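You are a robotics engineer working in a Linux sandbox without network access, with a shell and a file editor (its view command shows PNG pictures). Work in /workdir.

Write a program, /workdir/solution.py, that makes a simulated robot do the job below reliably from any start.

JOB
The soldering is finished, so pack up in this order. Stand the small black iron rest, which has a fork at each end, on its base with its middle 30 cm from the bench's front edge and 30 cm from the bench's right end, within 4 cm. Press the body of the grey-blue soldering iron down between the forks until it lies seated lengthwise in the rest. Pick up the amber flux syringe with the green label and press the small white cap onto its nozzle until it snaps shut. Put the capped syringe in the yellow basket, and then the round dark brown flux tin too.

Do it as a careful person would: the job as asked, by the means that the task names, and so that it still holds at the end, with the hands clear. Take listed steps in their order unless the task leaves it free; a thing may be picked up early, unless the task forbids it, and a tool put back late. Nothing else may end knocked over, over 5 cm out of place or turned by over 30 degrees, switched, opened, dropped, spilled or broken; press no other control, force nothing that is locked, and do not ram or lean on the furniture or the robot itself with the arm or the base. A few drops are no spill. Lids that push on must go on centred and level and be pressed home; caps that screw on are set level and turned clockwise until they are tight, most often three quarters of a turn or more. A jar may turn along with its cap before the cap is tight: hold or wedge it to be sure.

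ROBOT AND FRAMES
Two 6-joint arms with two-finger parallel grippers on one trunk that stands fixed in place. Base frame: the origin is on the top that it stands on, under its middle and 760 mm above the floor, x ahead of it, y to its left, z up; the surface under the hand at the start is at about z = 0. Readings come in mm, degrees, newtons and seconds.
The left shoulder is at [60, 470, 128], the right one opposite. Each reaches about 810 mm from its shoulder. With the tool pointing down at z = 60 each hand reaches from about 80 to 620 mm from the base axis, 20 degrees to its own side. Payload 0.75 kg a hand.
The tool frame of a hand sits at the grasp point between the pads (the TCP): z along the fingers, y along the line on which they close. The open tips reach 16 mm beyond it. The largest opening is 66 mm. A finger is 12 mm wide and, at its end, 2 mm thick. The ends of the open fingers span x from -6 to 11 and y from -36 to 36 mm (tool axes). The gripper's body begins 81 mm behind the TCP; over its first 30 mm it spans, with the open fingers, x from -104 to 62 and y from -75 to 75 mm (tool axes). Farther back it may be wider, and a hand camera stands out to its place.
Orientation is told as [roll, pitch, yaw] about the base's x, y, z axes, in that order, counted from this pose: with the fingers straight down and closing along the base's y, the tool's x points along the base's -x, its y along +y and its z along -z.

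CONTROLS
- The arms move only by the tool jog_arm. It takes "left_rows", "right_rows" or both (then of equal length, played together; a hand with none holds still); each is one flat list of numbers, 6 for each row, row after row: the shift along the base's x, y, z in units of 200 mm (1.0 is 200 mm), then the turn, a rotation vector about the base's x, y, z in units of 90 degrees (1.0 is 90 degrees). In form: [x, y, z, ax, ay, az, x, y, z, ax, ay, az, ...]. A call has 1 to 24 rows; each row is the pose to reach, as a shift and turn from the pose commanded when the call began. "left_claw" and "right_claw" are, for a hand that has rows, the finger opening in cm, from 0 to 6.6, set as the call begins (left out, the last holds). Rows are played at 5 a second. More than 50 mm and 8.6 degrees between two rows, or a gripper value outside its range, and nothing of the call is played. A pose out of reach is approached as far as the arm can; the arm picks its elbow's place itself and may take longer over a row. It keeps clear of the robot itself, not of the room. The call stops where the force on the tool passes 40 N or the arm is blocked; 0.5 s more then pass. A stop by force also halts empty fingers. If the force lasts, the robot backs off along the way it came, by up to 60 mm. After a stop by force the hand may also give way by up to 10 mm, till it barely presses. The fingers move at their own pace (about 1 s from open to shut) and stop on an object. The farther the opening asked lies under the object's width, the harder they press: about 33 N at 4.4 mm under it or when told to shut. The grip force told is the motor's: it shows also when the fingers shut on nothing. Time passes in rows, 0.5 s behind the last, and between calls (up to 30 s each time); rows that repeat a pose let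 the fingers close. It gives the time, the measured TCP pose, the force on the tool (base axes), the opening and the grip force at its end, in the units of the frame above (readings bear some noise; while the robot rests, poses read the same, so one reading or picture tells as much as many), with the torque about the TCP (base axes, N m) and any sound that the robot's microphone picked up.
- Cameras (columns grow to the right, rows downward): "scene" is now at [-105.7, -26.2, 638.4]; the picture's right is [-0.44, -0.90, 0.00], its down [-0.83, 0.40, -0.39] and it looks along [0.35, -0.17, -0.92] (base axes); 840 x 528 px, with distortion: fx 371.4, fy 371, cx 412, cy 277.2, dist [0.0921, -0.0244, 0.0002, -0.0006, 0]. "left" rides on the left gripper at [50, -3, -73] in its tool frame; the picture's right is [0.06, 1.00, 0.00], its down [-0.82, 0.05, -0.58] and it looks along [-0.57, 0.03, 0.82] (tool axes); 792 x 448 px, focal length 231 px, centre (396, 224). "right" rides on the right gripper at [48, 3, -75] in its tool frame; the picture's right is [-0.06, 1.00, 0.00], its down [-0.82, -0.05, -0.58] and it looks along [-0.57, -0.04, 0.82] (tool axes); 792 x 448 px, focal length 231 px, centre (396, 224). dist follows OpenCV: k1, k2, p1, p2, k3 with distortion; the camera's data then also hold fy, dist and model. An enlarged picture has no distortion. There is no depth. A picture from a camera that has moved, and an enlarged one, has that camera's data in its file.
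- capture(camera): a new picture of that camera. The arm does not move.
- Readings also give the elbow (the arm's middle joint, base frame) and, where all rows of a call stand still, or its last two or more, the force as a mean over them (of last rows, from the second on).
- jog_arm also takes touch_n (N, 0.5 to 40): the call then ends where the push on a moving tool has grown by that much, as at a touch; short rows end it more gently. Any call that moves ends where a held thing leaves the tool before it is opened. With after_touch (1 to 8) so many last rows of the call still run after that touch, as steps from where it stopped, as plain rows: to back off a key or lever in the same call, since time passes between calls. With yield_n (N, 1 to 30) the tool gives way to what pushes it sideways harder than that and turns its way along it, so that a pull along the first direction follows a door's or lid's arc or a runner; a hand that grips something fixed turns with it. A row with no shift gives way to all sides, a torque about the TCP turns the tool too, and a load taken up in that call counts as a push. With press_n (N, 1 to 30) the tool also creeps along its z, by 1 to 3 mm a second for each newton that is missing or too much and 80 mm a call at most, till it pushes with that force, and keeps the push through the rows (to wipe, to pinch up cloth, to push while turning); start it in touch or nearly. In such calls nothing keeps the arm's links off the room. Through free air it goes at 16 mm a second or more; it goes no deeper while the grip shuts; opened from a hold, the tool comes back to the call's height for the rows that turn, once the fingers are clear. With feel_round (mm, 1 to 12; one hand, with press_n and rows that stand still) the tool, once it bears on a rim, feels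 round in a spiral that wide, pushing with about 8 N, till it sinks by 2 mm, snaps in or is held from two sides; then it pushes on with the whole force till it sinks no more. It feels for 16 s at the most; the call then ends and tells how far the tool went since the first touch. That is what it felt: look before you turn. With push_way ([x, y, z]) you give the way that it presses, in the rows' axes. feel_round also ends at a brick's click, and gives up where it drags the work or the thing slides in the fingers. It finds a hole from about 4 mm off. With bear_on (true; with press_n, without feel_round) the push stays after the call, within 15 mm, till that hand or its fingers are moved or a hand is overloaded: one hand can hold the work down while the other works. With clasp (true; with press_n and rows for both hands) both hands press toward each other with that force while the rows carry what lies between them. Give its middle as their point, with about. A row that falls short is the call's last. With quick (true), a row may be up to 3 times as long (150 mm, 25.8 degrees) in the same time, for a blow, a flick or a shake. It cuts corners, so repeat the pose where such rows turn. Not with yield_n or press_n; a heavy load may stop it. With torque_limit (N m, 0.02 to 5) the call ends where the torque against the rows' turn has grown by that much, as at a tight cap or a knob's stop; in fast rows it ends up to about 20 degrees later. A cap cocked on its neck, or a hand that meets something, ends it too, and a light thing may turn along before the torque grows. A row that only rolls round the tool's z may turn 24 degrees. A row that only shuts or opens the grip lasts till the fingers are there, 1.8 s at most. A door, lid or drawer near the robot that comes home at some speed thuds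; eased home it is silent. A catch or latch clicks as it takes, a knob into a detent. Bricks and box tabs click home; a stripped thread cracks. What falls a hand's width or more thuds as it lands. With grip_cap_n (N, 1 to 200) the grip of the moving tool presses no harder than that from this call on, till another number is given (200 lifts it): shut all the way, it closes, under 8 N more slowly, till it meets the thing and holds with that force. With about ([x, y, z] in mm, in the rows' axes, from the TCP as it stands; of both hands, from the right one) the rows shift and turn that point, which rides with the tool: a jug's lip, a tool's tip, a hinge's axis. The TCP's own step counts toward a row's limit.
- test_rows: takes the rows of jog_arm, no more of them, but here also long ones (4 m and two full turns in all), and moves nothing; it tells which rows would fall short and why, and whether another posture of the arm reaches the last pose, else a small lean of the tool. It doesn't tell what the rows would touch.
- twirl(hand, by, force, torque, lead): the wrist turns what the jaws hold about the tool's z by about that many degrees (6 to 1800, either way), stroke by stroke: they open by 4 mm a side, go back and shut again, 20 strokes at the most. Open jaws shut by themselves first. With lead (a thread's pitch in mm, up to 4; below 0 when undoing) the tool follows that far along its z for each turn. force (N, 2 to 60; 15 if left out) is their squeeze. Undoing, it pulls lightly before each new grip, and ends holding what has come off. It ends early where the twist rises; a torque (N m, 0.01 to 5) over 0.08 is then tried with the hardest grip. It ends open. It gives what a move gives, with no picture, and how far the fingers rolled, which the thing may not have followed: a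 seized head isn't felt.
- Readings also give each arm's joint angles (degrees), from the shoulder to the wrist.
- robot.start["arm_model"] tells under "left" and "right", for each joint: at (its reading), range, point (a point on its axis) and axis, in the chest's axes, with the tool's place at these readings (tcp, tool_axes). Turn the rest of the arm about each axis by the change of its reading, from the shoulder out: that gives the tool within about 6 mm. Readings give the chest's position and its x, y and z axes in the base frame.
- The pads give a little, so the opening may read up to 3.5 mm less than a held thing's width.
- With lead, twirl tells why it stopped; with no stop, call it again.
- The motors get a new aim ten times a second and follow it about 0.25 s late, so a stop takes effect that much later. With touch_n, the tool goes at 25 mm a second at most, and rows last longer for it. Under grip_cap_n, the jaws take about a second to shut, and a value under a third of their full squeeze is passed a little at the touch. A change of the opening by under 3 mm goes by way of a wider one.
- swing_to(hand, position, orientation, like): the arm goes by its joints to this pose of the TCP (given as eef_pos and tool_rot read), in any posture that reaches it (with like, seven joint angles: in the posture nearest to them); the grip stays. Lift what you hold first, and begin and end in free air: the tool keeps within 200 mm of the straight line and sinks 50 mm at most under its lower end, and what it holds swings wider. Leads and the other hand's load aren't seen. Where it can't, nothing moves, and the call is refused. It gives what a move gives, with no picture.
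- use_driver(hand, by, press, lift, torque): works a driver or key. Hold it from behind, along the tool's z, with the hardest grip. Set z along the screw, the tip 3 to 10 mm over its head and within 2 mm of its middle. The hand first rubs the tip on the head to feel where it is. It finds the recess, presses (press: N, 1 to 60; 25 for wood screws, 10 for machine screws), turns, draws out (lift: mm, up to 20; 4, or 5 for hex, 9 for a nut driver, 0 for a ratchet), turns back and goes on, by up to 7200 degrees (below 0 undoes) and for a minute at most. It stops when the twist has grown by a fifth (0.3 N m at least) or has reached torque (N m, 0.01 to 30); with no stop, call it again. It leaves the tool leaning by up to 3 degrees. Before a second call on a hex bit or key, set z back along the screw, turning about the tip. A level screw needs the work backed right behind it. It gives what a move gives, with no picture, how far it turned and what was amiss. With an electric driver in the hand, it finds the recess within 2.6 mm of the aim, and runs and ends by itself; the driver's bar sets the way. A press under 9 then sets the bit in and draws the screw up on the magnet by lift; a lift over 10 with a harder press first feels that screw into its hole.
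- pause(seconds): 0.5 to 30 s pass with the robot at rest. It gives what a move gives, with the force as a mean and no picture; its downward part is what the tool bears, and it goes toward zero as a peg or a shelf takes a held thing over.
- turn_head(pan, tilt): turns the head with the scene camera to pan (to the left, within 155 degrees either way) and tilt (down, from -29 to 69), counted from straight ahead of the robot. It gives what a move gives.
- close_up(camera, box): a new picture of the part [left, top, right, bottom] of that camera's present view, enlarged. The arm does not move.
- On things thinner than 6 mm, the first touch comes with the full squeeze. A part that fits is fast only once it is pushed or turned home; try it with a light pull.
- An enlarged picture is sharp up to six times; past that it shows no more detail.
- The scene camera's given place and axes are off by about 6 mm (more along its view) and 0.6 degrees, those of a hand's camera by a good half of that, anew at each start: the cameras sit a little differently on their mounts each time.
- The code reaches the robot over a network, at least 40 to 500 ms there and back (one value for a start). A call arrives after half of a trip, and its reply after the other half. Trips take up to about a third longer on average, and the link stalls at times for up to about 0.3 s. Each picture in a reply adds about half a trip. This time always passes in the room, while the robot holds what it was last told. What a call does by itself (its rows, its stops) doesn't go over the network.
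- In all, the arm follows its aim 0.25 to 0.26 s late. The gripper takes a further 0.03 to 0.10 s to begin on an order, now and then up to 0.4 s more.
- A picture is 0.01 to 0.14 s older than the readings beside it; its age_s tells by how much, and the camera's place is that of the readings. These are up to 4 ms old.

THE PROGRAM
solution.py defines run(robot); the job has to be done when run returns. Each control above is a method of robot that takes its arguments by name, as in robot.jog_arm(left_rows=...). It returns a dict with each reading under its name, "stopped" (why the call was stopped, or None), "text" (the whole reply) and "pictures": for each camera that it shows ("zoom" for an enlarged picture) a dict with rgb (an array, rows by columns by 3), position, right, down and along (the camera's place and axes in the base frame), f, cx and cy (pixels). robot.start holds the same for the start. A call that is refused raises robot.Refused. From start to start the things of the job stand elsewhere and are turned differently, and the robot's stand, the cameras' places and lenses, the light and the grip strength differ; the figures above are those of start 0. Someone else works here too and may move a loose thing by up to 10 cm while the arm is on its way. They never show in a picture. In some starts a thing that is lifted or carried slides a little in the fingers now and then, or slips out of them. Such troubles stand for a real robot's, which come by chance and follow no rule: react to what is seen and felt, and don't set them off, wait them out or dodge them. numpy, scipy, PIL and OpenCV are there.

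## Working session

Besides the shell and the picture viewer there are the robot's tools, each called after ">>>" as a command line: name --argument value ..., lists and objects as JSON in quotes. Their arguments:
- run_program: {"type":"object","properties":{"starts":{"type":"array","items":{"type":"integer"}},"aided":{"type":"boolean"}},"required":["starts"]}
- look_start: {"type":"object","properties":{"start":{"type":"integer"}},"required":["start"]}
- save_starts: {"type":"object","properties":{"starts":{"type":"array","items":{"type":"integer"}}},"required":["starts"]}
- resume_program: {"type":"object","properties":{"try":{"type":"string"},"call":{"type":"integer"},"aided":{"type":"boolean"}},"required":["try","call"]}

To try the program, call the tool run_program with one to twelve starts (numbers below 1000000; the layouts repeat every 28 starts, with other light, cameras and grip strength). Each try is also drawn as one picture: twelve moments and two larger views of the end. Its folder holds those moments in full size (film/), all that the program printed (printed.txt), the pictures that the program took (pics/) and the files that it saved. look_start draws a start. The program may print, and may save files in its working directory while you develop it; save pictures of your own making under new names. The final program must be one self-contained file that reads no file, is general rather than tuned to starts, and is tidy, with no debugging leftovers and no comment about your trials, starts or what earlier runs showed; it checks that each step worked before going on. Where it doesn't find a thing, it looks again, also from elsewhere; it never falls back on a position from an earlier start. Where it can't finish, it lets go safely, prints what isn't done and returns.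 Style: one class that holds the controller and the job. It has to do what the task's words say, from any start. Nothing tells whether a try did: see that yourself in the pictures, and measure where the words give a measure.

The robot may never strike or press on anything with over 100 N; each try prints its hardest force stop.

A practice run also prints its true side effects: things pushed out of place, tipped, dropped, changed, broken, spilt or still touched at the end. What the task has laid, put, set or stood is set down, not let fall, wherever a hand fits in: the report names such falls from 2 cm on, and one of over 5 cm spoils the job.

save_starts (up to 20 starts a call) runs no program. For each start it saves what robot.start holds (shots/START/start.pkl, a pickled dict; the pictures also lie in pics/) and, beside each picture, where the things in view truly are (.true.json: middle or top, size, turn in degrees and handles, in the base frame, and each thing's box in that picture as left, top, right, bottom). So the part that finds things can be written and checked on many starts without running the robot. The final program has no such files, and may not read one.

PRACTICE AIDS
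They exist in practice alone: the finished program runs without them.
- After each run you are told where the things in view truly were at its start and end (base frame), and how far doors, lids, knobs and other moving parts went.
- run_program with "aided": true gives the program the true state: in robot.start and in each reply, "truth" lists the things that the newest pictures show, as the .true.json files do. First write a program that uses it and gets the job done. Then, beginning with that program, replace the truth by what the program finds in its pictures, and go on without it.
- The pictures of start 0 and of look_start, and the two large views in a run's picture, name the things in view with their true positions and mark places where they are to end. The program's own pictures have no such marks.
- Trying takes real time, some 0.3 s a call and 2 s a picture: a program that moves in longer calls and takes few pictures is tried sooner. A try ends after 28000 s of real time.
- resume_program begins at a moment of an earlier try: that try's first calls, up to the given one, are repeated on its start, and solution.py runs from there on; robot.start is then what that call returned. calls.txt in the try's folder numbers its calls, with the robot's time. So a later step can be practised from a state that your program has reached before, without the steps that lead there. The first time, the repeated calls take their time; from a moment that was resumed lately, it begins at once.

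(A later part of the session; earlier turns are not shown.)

```bash
cd /workdir && cat src/p5.py
```

```text
    # ------------------------------------------------------------------ picking up and setting down

    def grips(self, name, pitches=(0, 7, -7, 15, -15), leans=(0,), shifts=(0,), lifts=(0,)):
        """Hand poses in a thing's own frame that take it off the bench; they pitch about the line on which they close."""
        xs, z, yaws = GRIPS[name]
        return [self.pointing_down((x + shift, 0, z + lift), yaw, pitch) @ self.frame(turn=(lean, 0, 0))
                for lean, lift, pitch, shift, x, yaw in product(leans, lifts, pitches, shifts, xs, yaws)]

    def over_grip(self, name, grip, height=0):
        """The hand's pose that high over a grip on a thing, such that the open fingers stay off the bench."""
        pose, bench = self.places[name] @ grip, min(3, self.lowest(self.places[name], self.shapes[name]))
        return self.raised(pose, height + max(0, bench + 1.2 - self.lowest(pose, self.fingers(OPENING[name]))))

    def stations(self, hand, name, loads, *skip):
        """A function that gives the stations of a hand that comes down to a pose to take or leave a thing."""
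        obstacles, parts = self.obstacles(hand, name, *skip), self.hand_shape(OPENING[name], loads)
        return lambda pose: [(hand, self.raised(pose, height), parts, obstacles) for height in (0, HOVER)]

    def choose_grip(self, hand, name, grips, least=0.1, skip=()):
        stations = self.stations(hand, name, {}, *skip, *(each for each in SIDE if not self.loads[each]))
        return self.easiest(((grip, stations(self.over_grip(name, grip))) for grip in grips), least)

    def measure_propped(self, name, view):
        """Fit a thing that may lie on another or on its side, by this view and the one in which it was found."""
        pose, sighting = self.places[name], self.sightings.pop(name)
        ray = (sighting['pose'] - pose)[:3, 3]
        rolls = (0, 30, -30, 60, -60, 90) if name in SPARE_SHIFTS else (0, 15, -15)
        guesses = [self.frame(ray * height / ray[2]) @ pose @ self.frame(turn=(0, pitch, 0)) @ self.frame(turn=(roll, 0, 0))
                   for height, pitch, roll in product((2, 10, 18, 26), (0, 10, -10), rolls)]
        for spread in ((3, 3, 3, 8, 4, 4), (2, 2, 2, 4, 2, 2)):
            fits = [self.fit(self.shapes[name], guess, [sighting, view], spread, self.scenery(*self.places)) for guess in guesses]
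            guesses = [pose for pose, _ in sorted(fits, key=lambda found: -found[1])[:5]]
        return self.fit(self.shapes[name], guesses[0], [view], np.ones(6), self.scenery(name))

    def remeasure(self, name, view):
        """Measure a thing from close by, and make sure that it is still there; whichever side is up counts as its top."""
        spread = (3, 3, 1 if view['placed'] and name != 'rest' else 3, 0.3, 0.3, 0 if name in ROUND else 2)
        pose, quality = self.fit(self.shapes[name], self.places[name], [view], spread, self.scenery(name))
        if name in self.sightings and name in WIDTH and (quality < NEAR_FIT[name] + 0.1 or name in self.dropped):
            propped, better = self.measure_propped(name, view)
            pose, quality = self.best([(pose, quality), (propped, better + (0.05 if name in self.dropped else -0.05))])
        self.require(quality > NEAR_FIT[name], f'the {name} is not where it was')
        self.sightings.pop(name, None)
        roll = self.frame(turn=(90 * round(np.degrees(np.arctan2(pose[2, 1], pose[2, 2])) / 90), 0, 0))
        self.places[name], self.shapes[name] = pose @ inv(roll), self.moved(roll, self.shapes[name])

    def measure_load(self, name, view):
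        """Measure how a thing lies in the hand that took the view, more widely if it has slid; say if that worked."""
        hand = view['camera']
        pose, parts, screens = self.pose(hand), self.moved(self.loads[hand][name], self.shapes[name]), self.scenery(name)
        spread = np.array((2, 1.5, 1, 0, 0, 0) if name == 'cap' else (3, 1.5, 2, 2, 4, 2))
        seen, quality = self.fit(parts, pose, [view], spread, screens)
        if quality < 0.6:
            guesses = [pose @ self.frame((x, 0, z), (0, turn, 0)) for x, z, turn in product((0, -7, 7), (0, 4), (0, -15, 15))]
            slid, better = self.best(self.fit(parts, guess, [view], spread, screens) for guess in guesses)
            seen, quality = self.best([(seen, quality), (slid, better - 0.1)])
        if quality > 0.35:
            self.loads[hand][name] = inv(pose) @ seen @ self.loads[hand][name]
        return quality > 0.35

    def check_load(self, name, view):
        self.require(self.measure_load(name, view), f'the {name} is not in the hand as it was')

    def grasp(self, hand, width):
        """Shut the fingers; unless they meet something of about this width, open them again."""
        opening = self.opening(hand)
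        self.set_claw(hand, 0)
        self.gripped[hand] = width
        holding = abs(self.opening(hand) - width) < 5.5
        if not holding:
            self.set_claw(hand, opening)
        self.require(holding, f'the {hand} hand missed its grip')

    def approach(self, hand, name, grip, height):
        """Bring a hand that high over a grip, with an idle hand out of its way, and measure the thing from there."""
        for other in SIDE:
            if other != hand and not self.loads[other]:
                self.park(other)
        self.set_claw(hand, OPENING[name])
        self.travel(hand, self.over_grip(name, grip, height))
        self.remeasure(name, self.look(hand))

    def pick(self, hand, name, grip):
        self.approach(hand, name, grip, HOVER)
        self.settle(hand, self.over_grip(name, grip, CARRY), 2.5)
        self.remeasure(name, self.look(hand))
        self.settle(hand, self.over_grip(name, grip), (2, 2, 0.9))
        self.grasp(hand, WIDTH[name])
        self.loads[hand][name] = inv(self.pose(hand)) @ self.places.pop(name)
        self.dropped.discard(name)
        self.slide(hand, self.raised(self.pose(hand), CARRY))
        view = self.look(hand)
        self.check_load(name, view)
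        self.review([view, self.look_round(*SEARCH_VIEWS[0])])

    def aim(self, hand, name, goal, height=0):
        """The pose at which a hand holds its load that high over a goal."""
        return self.raised(goal, height) @ inv(self.loads[hand][name])

    def set_down(self, hand, name, goal):
        """Carry a load to a pose on the bench and let it touch there; by feel, if it is not seen how it lies in the hand."""
        self.travel(hand, self.aim(hand, name, goal, CARRY))
        if self.measure_load(name, self.look(hand)):
            self.settle(hand, self.aim(hand, name, goal, 8), 3)
            self.slide(hand, self.aim(hand, name, goal, -1), 4)
            self.press(hand, 2)
        else:
            self.feel(hand, 2, push_way=[0, 0, -1])

    def let_go(self, hand, name, sink=0):
        """Open the hand, lift it off its load, which has that far to sink, and see that the load stays."""
        self.places[name] = self.raised(self.held(hand, name), -sink)
        self.loads[hand].clear()
        self.set_claw(hand, OPENING[name])
        self.back_off(hand, self.raised(self.pose(hand), HOVER))
        self.remeasure(name, self.look(hand))

    def lay_aside(self, hand, taker='right', grips=()):
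        """Lay what a hand holds on a free spot near by, where the taker can use one of the grips, if any are given."""
        for name in list(self.loads[hand]):
            own, takers = self.stations(hand, name, self.loads[hand]), self.stations(taker, name, {}, hand)
            heading = self.heading(self.pointing_down((0, 0, 0), self.heading(self.pose(hand))) @ self.loads[hand][name])
            goals = (self.frame(spot + (0, 0, LOOKS[name][0] + 3), (0, 0, heading + turn))
                     for spot in self.spots(50, self.pose(hand)) for turn in TURNS[:13])
            goal = self.easiest((goal, own(self.aim(hand, name, goal)) + further)
                                for goal in goals for further in [takers(goal @ grip) for grip in grips] or [[]])
            self.require(goal is not None, f'there is no room to lay the {name} down')
            self.set_down(hand, name, goal)
            self.let_go(hand, name, 2)
            self.park(hand)

    def take(self, hand, name, grips):
        self.make_handy(hand, name, grips)
        grip = self.choose_grip(hand, name, grips)
        self.require(grip is not None, f'there is no way to take the {name}')
        self.pick(hand, name, grip)

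    def spare_grip(self, name):
        """A free hand and a grip with which it can move a thing, at worst brushing the job's other things; or None."""
        for skip, hand in product(((), WIDTH), (hand for hand in SIDE if not self.loads[hand])):
            leans = (0,) if name in ROUND else (0, 12, -12, 18, -18, 24, -24)
            grips = self.grips(name, (0, 15, -15, 30, -30), leans, (0, *SPARE_SHIFTS.get(name, ())), (0, 4))
            grip = self.choose_grip(hand, name, grips, 0.2, skip)
            if grip is not None:
                return hand, name, grip
        return None

    def make_handy(self, taker, name, grips):
        """Find a thing, and see from well above how it lies if it fell; move it if the taker has too little room for the grips."""
        self.seek(name)
        if name in self.dropped and name in self.sightings and (spare := self.spare_grip(name)):
            self.approach(*spare, HOVER + CARRY)
        if self.choose_grip(taker, name, grips, 0.4) is None and (spare := self.spare_grip(name)):
            self.pick(*spare)
            self.lay_aside(spare[0], taker, [grip for grip in grips if np.isclose(grip[2, 2], grips[0][2, 2])])

    def hand_over(self, name, grips, width):
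        """Pass a thing from the right hand to the left, which takes it across that width with one of the grips."""
        giver, laden = self.hand_shape(OPENING[name], {}), self.hand_shape(OPENING[name], self.loads['right'])
        taker, obstacles, pairs = self.hand_shape(width + PLAY, {}), self.obstacles(*SIDE), []
        for grip in grips:
            other = self.loads['right'][name] @ grip
            if self.gap(other, taker, self.skin(giver)) > SAFE_GAP / 2:
                between = np.eye(4)
                between[:3, :3] = Rotation.align_vectors([(0, 0, 1), other[:3, 2]], [(1, 0, 1), (-1, 0, 1)])[0].as_matrix()
                pairs.append((grip, inv(between), inv(between) @ other))

        def options():
            for height, spot, yaw in product((40, 70, 100, 150), self.spots(40, self.frame((150, 0, 0)))[:150:2], range(0, 181, 20)):
                middle = self.pointing_down(spot + (0, 0, height), yaw)
                for grip, right, left in ((grip, middle @ right, middle @ left) for grip, right, left in pairs):
                    yield (grip, right), [('left', left, taker, obstacles), ('right', right, laden, obstacles),
                                          ('left', self.backed(left), taker, obstacles), ('right', self.backed(right), giver, obstacles)]

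        plan = self.easiest(self.nearest_first(options()))
        self.require(plan, f'there is no room to hand the {name} over')
        grip, pose = plan
        self.set_claw('left', width + PLAY)
        self.travel('right', pose)
        self.travel('left', self.backed(self.held('right', name) @ grip))
        self.check_load(name, self.look('right'))
        self.look('left')
        self.settle('left', self.held('right', name) @ grip, 1.5)
        self.grasp('left', width)
        self.loads['left'][name] = inv(self.pose('left')) @ self.held('right', name)
        self.loads['right'].clear()
        self.set_claw('right', OPENING[name])
        self.back_off('right', self.backed(self.pose('right')))
        self.park('right')
```

```bash
cd /workdir && cat src/p6.py src/p7.py
```

```text
    # ------------------------------------------------------------------ the rest and the iron

    def survey(self):
        """Calibrate the cameras and find the bench and the things on it."""
        self.calibrate_head()
        self.corner = self.find_corner()
        for name in LOOKS:
            self.find(name)
        self.require('basket' in self.places, 'the basket cannot be found')
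        bare = self.map_bare()
        self.pile, _ = self.map_basket([self.basket_from_head()])
        self.calibrate('left')
        self.pile, self.yellow = self.map_basket(self.look_into_basket())
        self.park('left')
        self.calibrate('right')
        self.bare = bare

    def basket_from_head(self):
        return self.close_up(self.look_round(*SEARCH_VIEWS[0]), self.apply(self.places['basket'], (0, 0, PILE_HEIGHT)), 150)

    def look_into_basket(self):
        """Views of the basket from the head and from the left hand."""
        self.park('left')
        view = self.basket_from_head()
        self.travel('left', self.pointing_down(self.places['basket'][:3, 3] + (-20, 110, PILE_HEIGHT + 70), 105, 20))
        return [view, self.look('left')]

    def calibrate(self, hand):
        for yaw in (0, 40, -40):
            if not self.arm_error[hand].any():
                self.travel(hand, self.pointing_down(SHOULDER[hand] + (40, 230 * SIDE[hand], 20), yaw - 90 * SIDE[hand]))
                self.calibrate_hand(self.capture(hand))
        self.require(self.arm_error[hand].any(), f'the {hand} camera cannot be calibrated')

    def rest_placed(self):
        return 'rest' in self.places and norm(self.places['rest'][:3, 3] - self.apply(self.corner, REST_GOAL)) < 30

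    def seated(self):
        if 'rest' not in self.places or 'iron' not in self.places:
            return False
        iron = inv(self.places['rest']) @ self.places['iron']
        return (abs(self.step_to(self.frame(IRON_SEAT), iron)) < (15, 3.5, 4, 10, 4, 4)).all()

    def place_rest(self):
        """Stand the rest at its place, turned so that the iron in it will keep away from the other things."""
        if self.seated():
            self.take('right', 'iron', self.grips('iron'))
            self.lay_aside('right')
        self.take('right', 'rest', self.grips('rest'))
        others, stations = self.obstacles('rest', 'iron', *SIDE), self.stations('right', 'rest', {})
        both = self.shapes['rest'] + self.moved(self.frame(IRON_SEAT), self.shapes['iron'])
        goals = [self.frame(self.apply(self.corner, np.add(REST_GOAL, (*shift, 0))), (0, 0, self.heading(self.held('right', 'rest')) + turn))
                 for shift in sorted(product((0, -15, 15), repeat=2), key=norm) for turn in TURNS]
        goals.sort(key=lambda goal: -self.gap(goal, both, others))
        goal = self.easiest((goal, stations(self.aim('right', 'rest', goal))) for goal in goals)
        self.require(goal is not None, 'there is no room for the rest at its place')
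        self.set_down('right', 'rest', goal)
        self.let_go('right', 'rest')
        self.require(self.rest_placed(), 'the rest has missed its place')

    def seat_iron(self):
        """Line the iron up over the forks and press it down between them."""
        seat = self.places['rest'] @ self.frame(IRON_SEAT)
        self.take('right', 'iron', [grip for grip in self.grips('iron') if self.joint_room('right', seat @ grip) > 0.4])

        def over_seat(height):
            return self.aim('right', 'iron', self.places['rest'] @ self.frame(IRON_SEAT), height)

        self.travel('right', over_seat(30))
        for height in (18, 13):
            view = self.look('right')
            self.check_load('iron', view)
            self.remeasure('rest', view)
            self.settle('right', over_seat(height))
        self.slide('right', over_seat(-1), 4)
        self.require(self.pose('right')[2, 3] < over_seat(7)[2, 3], 'the iron has not gone between the forks')
        self.press('right', 14)
        self.require(self.pose('right')[2, 3] < over_seat(4)[2, 3], 'the iron has not gone down')
        self.let_go('right', 'iron')
        self.require(self.seated(), 'the iron is not seated')

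    # ------------------------------------------------------------------ the cap

    def syringe_grips(self):
        """The left hand takes the syringe near its nozzle and aslant, so that its flange can be set down first."""
        return [self.pointing_down((22, 0, -4.5), 0, 30)]

    def stand_syringe(self):
        """Stand the held syringe where the right hand can come from above; give that hand's yaw for it."""
        holder, capper = self.hand_shape(WIDTH['syringe'], self.loads['left']), self.hand_shape(OPENING['cap'], {})
        round_holder, round_capper = self.obstacles('left'), self.obstacles(*SIDE)

        def options():
            for spot, yaw in product(self.spots(25, self.pose('left')), TURNS):
                goal = self.frame(spot + (0, 0, 43), (0, 0, yaw)) @ self.frame(turn=(0, -90, 0))
                holding = self.aim('left', 'syringe', goal)
                facing = self.heading(holding @ self.frame(turn=(0, -90, 0)))
                above = self.pointing_down(self.apply(goal, CAP_SEAT), facing)
                yield (goal, facing), [('left', holding, holder, round_holder), ('left', self.raised(holding, CARRY), holder, round_holder),
                                       ('right', above, capper, round_capper)]

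        plan = self.easiest(self.nearest_first(options()))
        self.require(plan, 'there is no room to stand the syringe')
        self.set_down('left', 'syringe', plan[0])
        return plan[1]

    def nozzle_views(self, hands):
        """Enlarged views of the nozzle, each camera placed so that it agrees with the held syringe."""
        syringe, views = self.held('left', 'syringe'), []
        for hand in hands:
            view = self.close_up(self.look(hand), self.apply(syringe, CAP_SEAT), 32)
            seen, quality = self.fit(self.shapes['syringe'], syringe, [view], (2, 2, 2, 0, 0, 0), self.scenery('syringe'))
            self.require(quality > 0.4, f'the {hand} camera does not see the nozzle')
            views.append({**view, 'pose': syringe @ inv(seen) @ view['pose']})
        return views

    def cap_syringe(self):
        self.make_handy('left', 'syringe', self.syringe_grips())
        self.take('right', 'cap', self.grips('cap', [0]))
        self.park('right')
        self.take('left', 'syringe', self.syringe_grips())
        yaw = self.stand_syringe()

        def over_nozzle(height):
            seat = self.apply(self.held('left', 'syringe'), CAP_SEAT)
            return self.pointing_down(seat + (0, 0, height), yaw) @ self.frame(-self.loads['right']['cap'][:3, 3])

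        self.travel('right', over_nozzle(30))
        self.look('right')
        yaw -= next((turn for turn in TURNS[:9] if self.in_reach('right', over_nozzle(-7) @ self.frame(turn=(0, 0, turn)))), 0)
        self.settle('right', over_nozzle(30), 5)
        self.cap_sound = None
        for _ in range(4):
            self.settle('right', over_nozzle(9), 2)
            cap, quality = self.fit(self.shapes['cap'], self.held('right', 'cap'), self.nozzle_views(SIDE), (2, 2, 2, 0, 0, 0), self.scenery('cap'))
            self.require(quality > 0.4, 'the cap is not seen over the nozzle')
            self.loads['right']['cap'] = inv(self.pose('right')) @ cap
            self.settle('right', over_nozzle(4), 1.2)
            self.slide('right', over_nozzle(-0.5), 3)
            self.feel('right', 14, feel_round=4)
            self.capped = self.cap_sound == 'snap'
            if self.capped:
                break
        self.require(self.capped, 'the cap has not snapped on')
        self.loads['right'].clear()
        self.shapes['syringe'][5:] = self.moved(self.frame(CAP_SEAT, (0, 90, 0)), self.shapes['cap'])
        self.set_claw('right', OPENING['cap'])
        self.back_off('right', self.raised(self.pose('right'), HOVER))
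        self.park('right')

    # ------------------------------------------------------------------ the basket

    def relief(self, way, points, margin):
        """How high balls round the points reach along a way's z axis, on a grid of 2 mm about that axis."""
        points, relief = self.apply(inv(way), points), np.full((300, 300), -np.inf)
        points = points[norm(points, axis=1) < 290]
        np.maximum.at(relief, tuple(np.round(points[:, :2] / 2 + 150).astype(int).T), points[:, 2])
        reach = margin // 2
        ball = margin ** 2 - 4 * np.square(np.mgrid[-reach:reach + 1, -reach:reach + 1]).sum(0)
        return grey_dilation(relief, footprint=ball >= 0, structure=np.sqrt(ball.clip(0)))

    def deepest(self, name, turns):
        """The end pose and the slant of the straight way on which the left hand gets its load lowest into the basket."""
        basket, load = self.places['basket'], self.loads['left'][name]
        walls = np.vstack([self.skin(self.shapes['hollow']), self.skin(self.shapes['basket'])])
        walls = walls[(walls[:, 2] < 85) | (self.outside(self.shapes['hollow'][0], walls) > 0.1)]
        walls = self.apply(basket, np.vstack([walls, *(self.apply(pose, self.skin(self.shapes[thing])) for thing, pose in self.stowed.items())]))
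        skin = self.skin(self.hand_shape(self.opening('left') + RELEASE, self.loads['left']))
        best = (RIM_HEIGHT, None)
        for slant in (0, -15, 15, -30, 30):
            way = basket @ self.frame(turn=(slant, 0, 0))
            relief = np.maximum(self.relief(way, walls, WALL_GAP), self.relief(way, self.apply(basket, self.pile), PILE_GAP))
            cells = np.argwhere(relief > -np.inf)
            ends = np.column_stack([2 * (cells - 150), grey_dilation(relief, 9)[tuple(cells.T)]])
            ends = self.apply(self.frame(turn=(slant, 0, 0)), ends)
            cells = cells[(self.outside(self.shapes['hollow'][0], ends) < 0) & (ends[:, 2] < RIM_HEIGHT)]
            for turn in turns if len(cells) else ():
                points = self.apply(inv(way) @ self.frame(basket[:3, 3]) @ turn, skin[self.apply(turn, skin)[:, 2] < PILE_HEIGHT])
                covered = (cells @ (300, 1))[:, None] + np.round(points[:, :2] / 2).astype(int) @ (300, 1)
                spots = self.apply(way, np.column_stack([2 * (cells - 150), (relief.take(covered) - points[:, 2]).max(1)]))
                costs = abs(self.apply(inv(basket), spots + (turn @ load)[:3, 3])) @ (0.12, 0.4, 1)
                pose = self.frame(spots[costs.argmin()]) @ turn
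                if costs.min() < best[0] and self.joint_room('left', self.entrance(pose, slant)) > 0.6:
                    best = (costs.min(), (pose, slant))
        self.require(best[1], f'there is no room for the {name} in the basket')
        return best[1]

    def entrance(self, pose, slant, share=1.0):
        """The pose that lies this share of a slanting way out of the basket."""
        direction = (self.places['basket'] @ self.frame(turn=(slant, 0, 0)))[:3, 2]
        return self.frame(direction * share * PILE_HEIGHT / direction[2]) @ pose

    def stow(self, name):
        """Lower the left hand's load into the basket, keeping off what lies there, and let go."""
        turns = [self.pointing_down((0, 0, 0), yaw, pitch) @ self.frame(turn=(roll, 0, 0))
                 for yaw, pitch, roll in product(range(0, 360, 15), range(-20, 21, 10), (0, -12, 12))]
        middle = self.frame(self.apply(self.places['basket'], (0, 0, RIM_HEIGHT / 2)))
        turns = [turn for turn in turns if self.joint_room('left', middle @ turn) > 1]
        pose, slant = self.deepest(name, turns)
        self.travel('left', self.entrance(pose, slant))
        view = self.look('left')
        self.check_load(name, view)
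        self.remeasure('basket', view)
        pose, slant = self.deepest(name, [turn for turn in turns if norm(self.step_to(pose, turn)[3:]) < 25])
        self.travel('left', self.entrance(pose, slant))
        for share in (0.85, 0.35, 0):
            self.settle('left', self.entrance(pose, slant, share), 2.5)
        self.stowed[name] = inv(self.places['basket']) @ self.held('left', name)
        self.loads['left'].clear()
        self.set_claw('left', self.opening('left') + RELEASE)
        self.back_off('left', self.entrance(pose, slant))
        self.set_claw('left', 66)

    def check_stowed(self, name):
        """See that more of the basket's inside is covered than before, and measure how the syringe has come to lie."""
        views, before = self.look_into_basket(), self.yellow
        if name == 'syringe':
            self.stowed[name] = self.find_stowed_syringe(views)
        _, self.yellow = self.map_basket(views)
        self.require(self.yellow < before - 150, f'the {name} is not seen in the basket')
        self.park('left')

    def stow_syringe(self):
        if not self.loads['left']:
            self.take('left', 'syringe', self.syringe_grips())
        self.stow('syringe')
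        self.check_stowed('syringe')

    def stow_tin(self):
        """Stow the tin pinched like a coin; fingers that span its diameter do not fit into the basket."""
        if not self.loads['left']:
            self.take('right', 'tin', self.grips('tin'))
            self.hand_over('tin', [self.frame(turn=(0, 0, self.heading(inv(self.loads['right']['tin'])) + yaw))
                                   @ self.frame((13, 0, 0), (0, -90, 0)) @ self.frame(turn=(0, 0, roll))
                                   for yaw in (0, 180) for roll in (90, -90)], TIN_THICKNESS)
        self.stow('tin')
        self.check_stowed('tin')

    # ------------------------------------------------------------------ the job as a whole

    def shed(self, hand):
        """Free the fingers of a load that has slipped, and note if it has fallen into the basket."""
        name, grip = self.loads[hand].popitem()
        pose = inv(self.places['basket']) @ self.pose(hand) @ grip
        if self.outside(self.shapes['hollow'][0], np.r_[pose[:2, 3], RIM_HEIGHT]) < 0:
            self.stowed[name] = pose
        self.dropped.add(name)
        self.set_claw(hand, self.gripped[hand] + RELEASE)
        self.retreat.setdefault(hand, self.raised(self.pose(hand), HOVER))

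    def withdraw(self):
        """Back off, lay down the loads but for a pinched tin, and take the hands out of the way."""
        for hand in SIDE:
            if self.slipped(hand):
                self.shed(hand)
            if hand in self.retreat:
                self.back_off(hand, self.retreat[hand])
        for hand in sorted(SIDE, key=lambda hand: len(self.loads[hand])):
            if 'tin' not in self.loads[hand] or self.opening(hand) > 2 * TIN_THICKNESS:
                self.lay_aside(hand)
            self.park(hand)

    def look_again(self):
        """Find anew whatever is not held, the topmost first; a thing that turns up on the bench is no longer stowed."""
        self.withdraw()
        basket = self.places['basket']
        if self.find('basket') and abs(self.heading(inv(basket) @ self.places['basket'])) > 90:
            self.places['basket'] = self.places['basket'] @ self.frame(turn=(0, 0, 180))
        if self.cap_sound != 'snap':
            self.capped = False
            del self.shapes['syringe'][5:]
        known = set().union(*self.loads.values(), ['cap'] if self.capped else [])
        expected = {name: self.places.pop(name, None) for name in ('iron', 'rest', 'syringe', 'tin', 'cap') if name not in known}
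        if expected['iron'] is None and expected['rest'] is not None:
            expected['iron'] = expected['rest'] @ self.frame(IRON_SEAT)
        for name in sorted(expected, key=lambda name: name not in self.dropped):
            if (expected[name] is not None and self.confirm(name, expected[name])) or self.find(name):
                self.stowed.pop(name, None)

    def give_up(self):
        """Lay down whatever is still held, and take the hands away."""
        try:
            self.withdraw()
            for hand, name in [(hand, name) for hand in SIDE for name in self.loads[hand]]:
                self.feel(hand, 2, push_way=[0, 0, -1])
                self.let_go(hand, name)
        except Exception as trouble:
            print(f'Trouble while letting go: {trouble}')

    def run(self):
        """Do the steps in order; after any trouble, and at the end, look again and take up what is not done."""
        steps = (('placing the rest', self.place_rest, lambda: self.rest_placed() and 'rest' not in self.dropped),
                 ('seating the iron', self.seat_iron, lambda: self.seated() and 'iron' not in self.dropped),
                 ('capping the syringe', self.cap_syringe, lambda: self.capped),
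                 ('stowing the syringe', self.stow_syringe, lambda: 'syringe' in self.stowed),
                 ('stowing the tin', self.stow_tin, lambda: 'tin' in self.stowed))
        for _ in range(ROUNDS):
            try:
                if self.bare is None:
                    self.survey()
                else:
                    self.look_again()
                if all(done() for _, _, done in steps):
                    return
                for _, step, done in steps:
                    if not done():
                        step()
            except Exception as trouble:
                print(f'Looking again, because {trouble}')
        if self.bare is not None:
            self.give_up()
        print('Not done:', ', '.join(words for words, _, done in steps if not done()) or 'the last check')


def run(robot):
    PackUp(robot).run()
```

```bash
cd /workdir && cat dev/logger.py dev/drop2.py dev/full.py build.sh dev/d.sh dev/off.py dev/v.py dev/ed.py
```

```text
import pickle, time, traceback
np.set_printoptions(suppress=True, precision=1, linewidth=200)
TRUE = {'rest': 'soldering iron rest', 'iron': 'cordless soldering iron', 'syringe': 'flux syringe', 'tin': 'burnt flux tin', 'basket': 'yellow basket', 'cap': 'syringe cap'}


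def show(p):
    return f"{p[:3, 3]} rpy{Rotation.from_matrix(p[:3, :3]).as_euler('xyz', degrees=True)}"


class Dev(PackUp):
    verbose = True

    def __init__(self, robot):
        self.log, self.truth, self.n = [], {}, 0
        super().__init__(robot)
        self.note(robot.start, 'start', {})

    def note(self, r, name, kw):
        for t in r.get('truth') or []:
            self.truth[t['name']] = t
        self.log.append(dict(name=name, kw=kw, state={k: v for k, v in self.state.items() if k not in ('pictures', 'truth', 'arm_model')}, truth=r.get('truth'),
                             pics={c: {k: v for k, v in p.items() if k != 'rgb'} for c, p in (r.get('pictures') or {}).items()},
                             mind=pickle.loads(pickle.dumps({k: getattr(self, k) for k in ('mount', 'arm_error', 'arm_covariance', 'loads', 'places', 'lead', 'capped', 'stowed', 'gripped', 'dropped', 'cap_sound', 'yellow')}))))

    def say(self, *a):
        print(f'[{self.n} t{self.state["time"]:.0f}]', *a, file=open('dev.txt', 'a'))

    def call(self, control, **kw):
        self.n += 1
        r = super().call(control, **kw)
        self.note(r, control, kw)
        extra = [l for l in r['text'].split('\n') if l and not l.startswith(('time', 'left_', 'right_', 'chest', 'head', 'left joints', 'right joints'))]
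        if control not in ('capture', 'close_up', 'test_rows') and (extra or r['stopped']):
            self.say(control, 'TEXT', extra, r['stopped'])
        return r

    def slide(self, hand, end, *a, **k):
        start = self.pose(hand)
        r = super().slide(hand, end, *a, **k)
        if self.verbose:
            self.say('  slide', hand, self.step_to(start, end)[:3], 'left', self.step_to(self.pose(hand), end), 'F', self.state[hand + '_wrist_force'], k or '')
        return r

    def travel(self, hand, pose, *a, **k):
        super().travel(hand, pose, *a, **k)
        self.say('travel', hand, show(pose), 'q', self.solve(hand, pose).round(), 'left', self.step_to(self.pose(hand), pose))

    def set_claw(self, hand, opening, **k):
        super().set_claw(hand, opening, **k)
        self.say('claw', hand, round(opening), '->', self.opening(hand), self.state[hand + '_grasp_force'], 'at', self.pose(hand)[:3, 3])

    def register(self, view):
        before = self.pose(view['camera'])
        super().register(view); r = view['placed']
        if not r or norm(self.step_to(before, self.pose(view['camera']))[:3]) > 3:
            self.say('  register', view['camera'], r, self.step_to(before, self.pose(view['camera'])))
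        return r

    fits = ()

    def fit(self, parts, pose, views, spread, screens):
        r = super().fit(parts, pose, views, spread, screens)
        self.fits += (round(r[1], 2),)
        if len(views) == 2 and parts is self.shapes['cap']:
            self.tell('cap', 'over nozzle', pose, r[0])
        return r

    def tell(self, name, what, before, after):
        t = self.truth.get(TRUE.get(name), {})
        mid = after is not None and self.apply(after, {'iron': (29.8, 0, 0), 'rest': (0, 0, 14), 'basket': (0, 0, 47)}.get(name, (0, 0, 0)))
        self.say('  fit', what, name, 'q', self.fits if len(self.fits) < 4 else (len(self.fits), self.fits[0], max(self.fits), max(self.fits[-3:])), *(('at', after[:3, 3].round()) if after is not None else ()),
                 *(('moved', self.step_to(before, after)) if before is not None and after is not None else ()), *(('err', mid - t['centre'], 'tilt', t['tilt']) if t and after is not None else ()))
        self.fits = ()

    def remeasure(self, name, view):
        self.fits, before = (), self.places[name]
        try:
            super().remeasure(name, view)
        finally:
            self.tell(name, 'place', before, self.places[name])

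    def measure_load(self, name, view):
        self.fits, before = (), self.held(view['camera'], name)
        r = super().measure_load(name, view)
        self.tell(name, 'load', before, self.held(view['camera'], name))
        return r

    def spot(self, name, view):
        self.fits = ()
        r = super().spot(name, view)
        if r or self.fits:
            self.tell(name, f'spot {r}', None, self.places.get(name))
        return r

    def confirm(self, name, pose):
        self.fits = ()
        r = super().confirm(name, pose)
        self.tell(name, f'confirm {r}', pose, self.places.get(name))
        return r

    def map_basket(self, views):
        r = super().map_basket(views)
        self.say('  yellow', len(views), r[1], len(r[0]))
        return r

    def deepest(self, name, turns):
        r = super().deepest(name, turns)
        self.say('  deepest', name, len(turns), r[1], show(r[0]), (r[0] @ self.loads['left'][name])[:3, 3])
        return r

    def find_stowed_syringe(self, *views):
        r = super().find_stowed_syringe(*views)
        self.say('  stowed syringe', show(self.places['basket'] @ r))
        return r

    def require(self, condition, trouble):
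        if not condition:
            self.say('TROUBLE', trouble)
        super().require(condition, trouble)

    def restore(self, run, n):
        log = pickle.load(open(f'/workdir/runs/{run}/log.pkl', 'rb'))
        self.__dict__.update(pickle.load(open(f'/workdir/runs/{run}/maps.pkl', 'rb')))
        self.__dict__.update(log[min(n + 1, len(log) - 1)]['mind'])
        if self.capped:
            self.shapes['syringe'] += self.moved(self.frame(CAP_SEAT, (0, 90, 0)), self.shapes['cap'])
        self.state = {**log[n]['state'], **self.robot.start}

    def dump(self):
        pickle.dump(self.log, open('log.pkl', 'wb'))
        pickle.dump({k: getattr(self, k) for k in ('grain', 'wood', 'corner', 'bare', 'pile')}, open('maps.pkl', 'wb'))


def run(robot):
    J = Dev(robot)
    try:
        main(J)
    except Exception:
        J.say(traceback.format_exc()); print(traceback.format_exc().split('\n')[-2])
    J.dump()
    J.say('cpu', time.process_time())


def main(J):
    seed = int(abs(sum(J.state['right_eef_pos'])) * 10)
    rng = np.random.default_rng(seed)
    follow, left = J.follow, {'cap': 2, 'syringe': 1, 'capped': 1, 'tin': 2}

    def dropping(hand, poses):
        for name in J.loads[hand]:
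            key = 'capped' if name == 'syringe' and J.capped else name
            k = rng.integers(1, len(poses) + 1)
            low = J.lowest(poses[k - 1] @ J.loads[hand][name], J.shapes[name])
            if left.get(key) and low > 15 and rng.random() < {'cap': 0.5, 'capped': 0.4}.get(key, 0.3):
                left[key] -= 1
                follow(hand, poses[:k])
                J.say('DROP', key, round(low), show(J.held(hand, name)))
                J.set_claw(hand, J.opening(hand) + 6)
                J.set_claw(hand, 0)
        follow(hand, poses)

    J.follow = dropping
    J.run()


def main(J):
    J.run()
#!/bin/sh
cd /workdir; cat src/p*.py > dev/sol.py
if [ -n "$1" ]; then cat dev/sol.py dev/logger.py $1 > solution.py; else cp dev/sol.py solution.py; fi
python -m pyflakes solution.py 2>/dev/null | grep -v redefinition; python -m py_compile solution.py
#!/bin/sh
# d.sh run from to [grep -v pattern]
awk -F'[][ ]' -v a=$2 -v b=$3 '$2>=a && $2<=b' /workdir/runs/$1/dev.txt | grep -v -E "${4:-zzzz}" | sed -E 's/ +/ /g; s/\[ /[/g; s/\.( |\])/\1/g; s/\.0([], ])/\1/g' | cut -c1-${W:-200}
import sys,glob,time,pickle,types; sys.path.insert(0,'/workdir/dev')
from util import load,save
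from sol import *
np.set_printoptions(suppress=True,linewidth=200,precision=2)
def records(run):
    log=[l for l in pickle.load(open(run+'/log.pkl','rb'))]
    out=[]; F={c:iter(sorted(glob.glob(f'{run}/pics/*_{c}.png'),key=lambda f:int(f.split('/')[-1].split('_')[0]))) for c in ('scene','left','right','zoom')}
    for i,l in enumerate(log):
        if i==0 and not glob.glob(run+'/pics/000_*'): continue
        for c in l['pics']:
            out.append(dict(l,i=i,file=next(F[c],None),cam=c if c!='zoom' else l['kw']['camera'],zoom=c=='zoom'))
    return out
def view(J,r):
    J.state.update(r['state']); return J.make_view(r['cam'],load(r['file']))
def boot(run,n=5):
    R=records(run)
    J=PackUp(types.SimpleNamespace(start=R[0]['state']))
    S=[r for r in R if r['cam']=='scene' and not r['zoom']]
    S=S[1:6] if len(S)>5 else ([S[0]]*2+S[1:])[-5:]
    it=iter(S); J.look_round=lambda *a: view(J,next(it))
    J.calibrate_head(); del J.look_round
    return J,R
def draw(J,v,items,pad=25,size=None):
    im=v['rgb'].astype(np.uint8).copy()
    P=[J.project(v,J.outline(p,T,v,v.get('screens',[]))[0]) for p,T in items]; A=np.vstack(P+[J.project(v,items[0][1][:3,3])[None]])
    lo=np.clip(A.min(0)-pad,0,np.array(im.shape[1::-1])-20).astype(int); hi=np.maximum(A.max(0)+pad,lo+20).astype(int)
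    im=im[lo[1]:hi[1],lo[0]:hi[0]]; size=size or 380; s=size/max(im.shape[:2]); im=cv2.resize(im,None,fx=s,fy=s,interpolation=cv2.INTER_CUBIC)
    for p,c in zip(P,[(0,255,0),(255,0,255),(0,255,255),(255,0,0)]):
        for u,w in (p-lo+.5)*s-.5: cv2.circle(im,(int(round(u)),int(round(w))),1,c,-1)
    o=np.zeros((size,size,3),np.uint8); o[:im.shape[0],:im.shape[1]]=im[:size,:size]; return o
def tile(ims,cols=4,f='pics/a.jpg'):
    ims=list(ims)+[ims[0]*0]*(-len(ims)%cols); save(f,np.vstack([np.hstack(ims[i:i+cols]) for i in range(0,len(ims),cols)]))
def at(run,n):
    """controller as it was right after call n of a Dev run (mind as of the next call), and that call's view"""
    run=run if run.startswith('/') else glob.glob(f'/workdir/runs/{run}')[0]
    log=pickle.load(open(run+'/log.pkl','rb')); J=PackUp(types.SimpleNamespace(start=log[n]['state']))
    J.__dict__.update(pickle.load(open(run+'/maps.pkl','rb'))); J.__dict__.update(log[min(n+1,len(log)-1)]['mind']); J.before=log[n]['mind']; J.log=log
    r=[r for r in records(run) if r['i']==n]
    return J,(J.make_view(r[0]['cam'],load(r[0]['file'])) if r else None)
def show(p): return f"{p[:3, 3].round(1)} rpy{Rotation.from_matrix(p[:3, :3]).as_euler('xyz', degrees=True).round(1)}"
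from off import *
ims=[]
for a in sys.argv[2:]:
    run,ns=a.split(':')
    for n in map(int,ns.split(',')):
        J,v=at(run,n); print(run,n,v['camera'],J.opening('left'),J.opening('right'),J.state['right_grasp_force'])
        im=v['rgb'].astype(np.uint8); s=min(594/im.shape[1],336/im.shape[0]); im=cv2.resize(im,None,fx=s,fy=s,interpolation=cv2.INTER_AREA); o=np.zeros((336,594,3),np.uint8); o[:im.shape[0],:im.shape[1]]=im; ims.append(o)
tile(ims,int(sys.argv[1]))
def sub(f, *pairs):
    s = open(f).read()
    for a, b in pairs:
        assert s.count(a) == 1, (f, a, s.count(a))
        s = s.replace(a, b)
    open(f, 'w').write(s)
def method(f, name, text):
    """replace a whole method (with its decorator) by text"""
    import re
    s = open(f).read()
    m = re.search(r'(    @staticmethod\n)?    def ' + name + r'\(.*?\n(?=\n    (def |@|# -)|\Z|\n\Z|\n\ndef )', s, re.S)
    assert m, name
    text = text.strip('\n')
    s = s[:m.start()] + (text + '\n' + s[m.end():] if text else s[m.end() + 1:])
    open(f, 'w').write(s)
```

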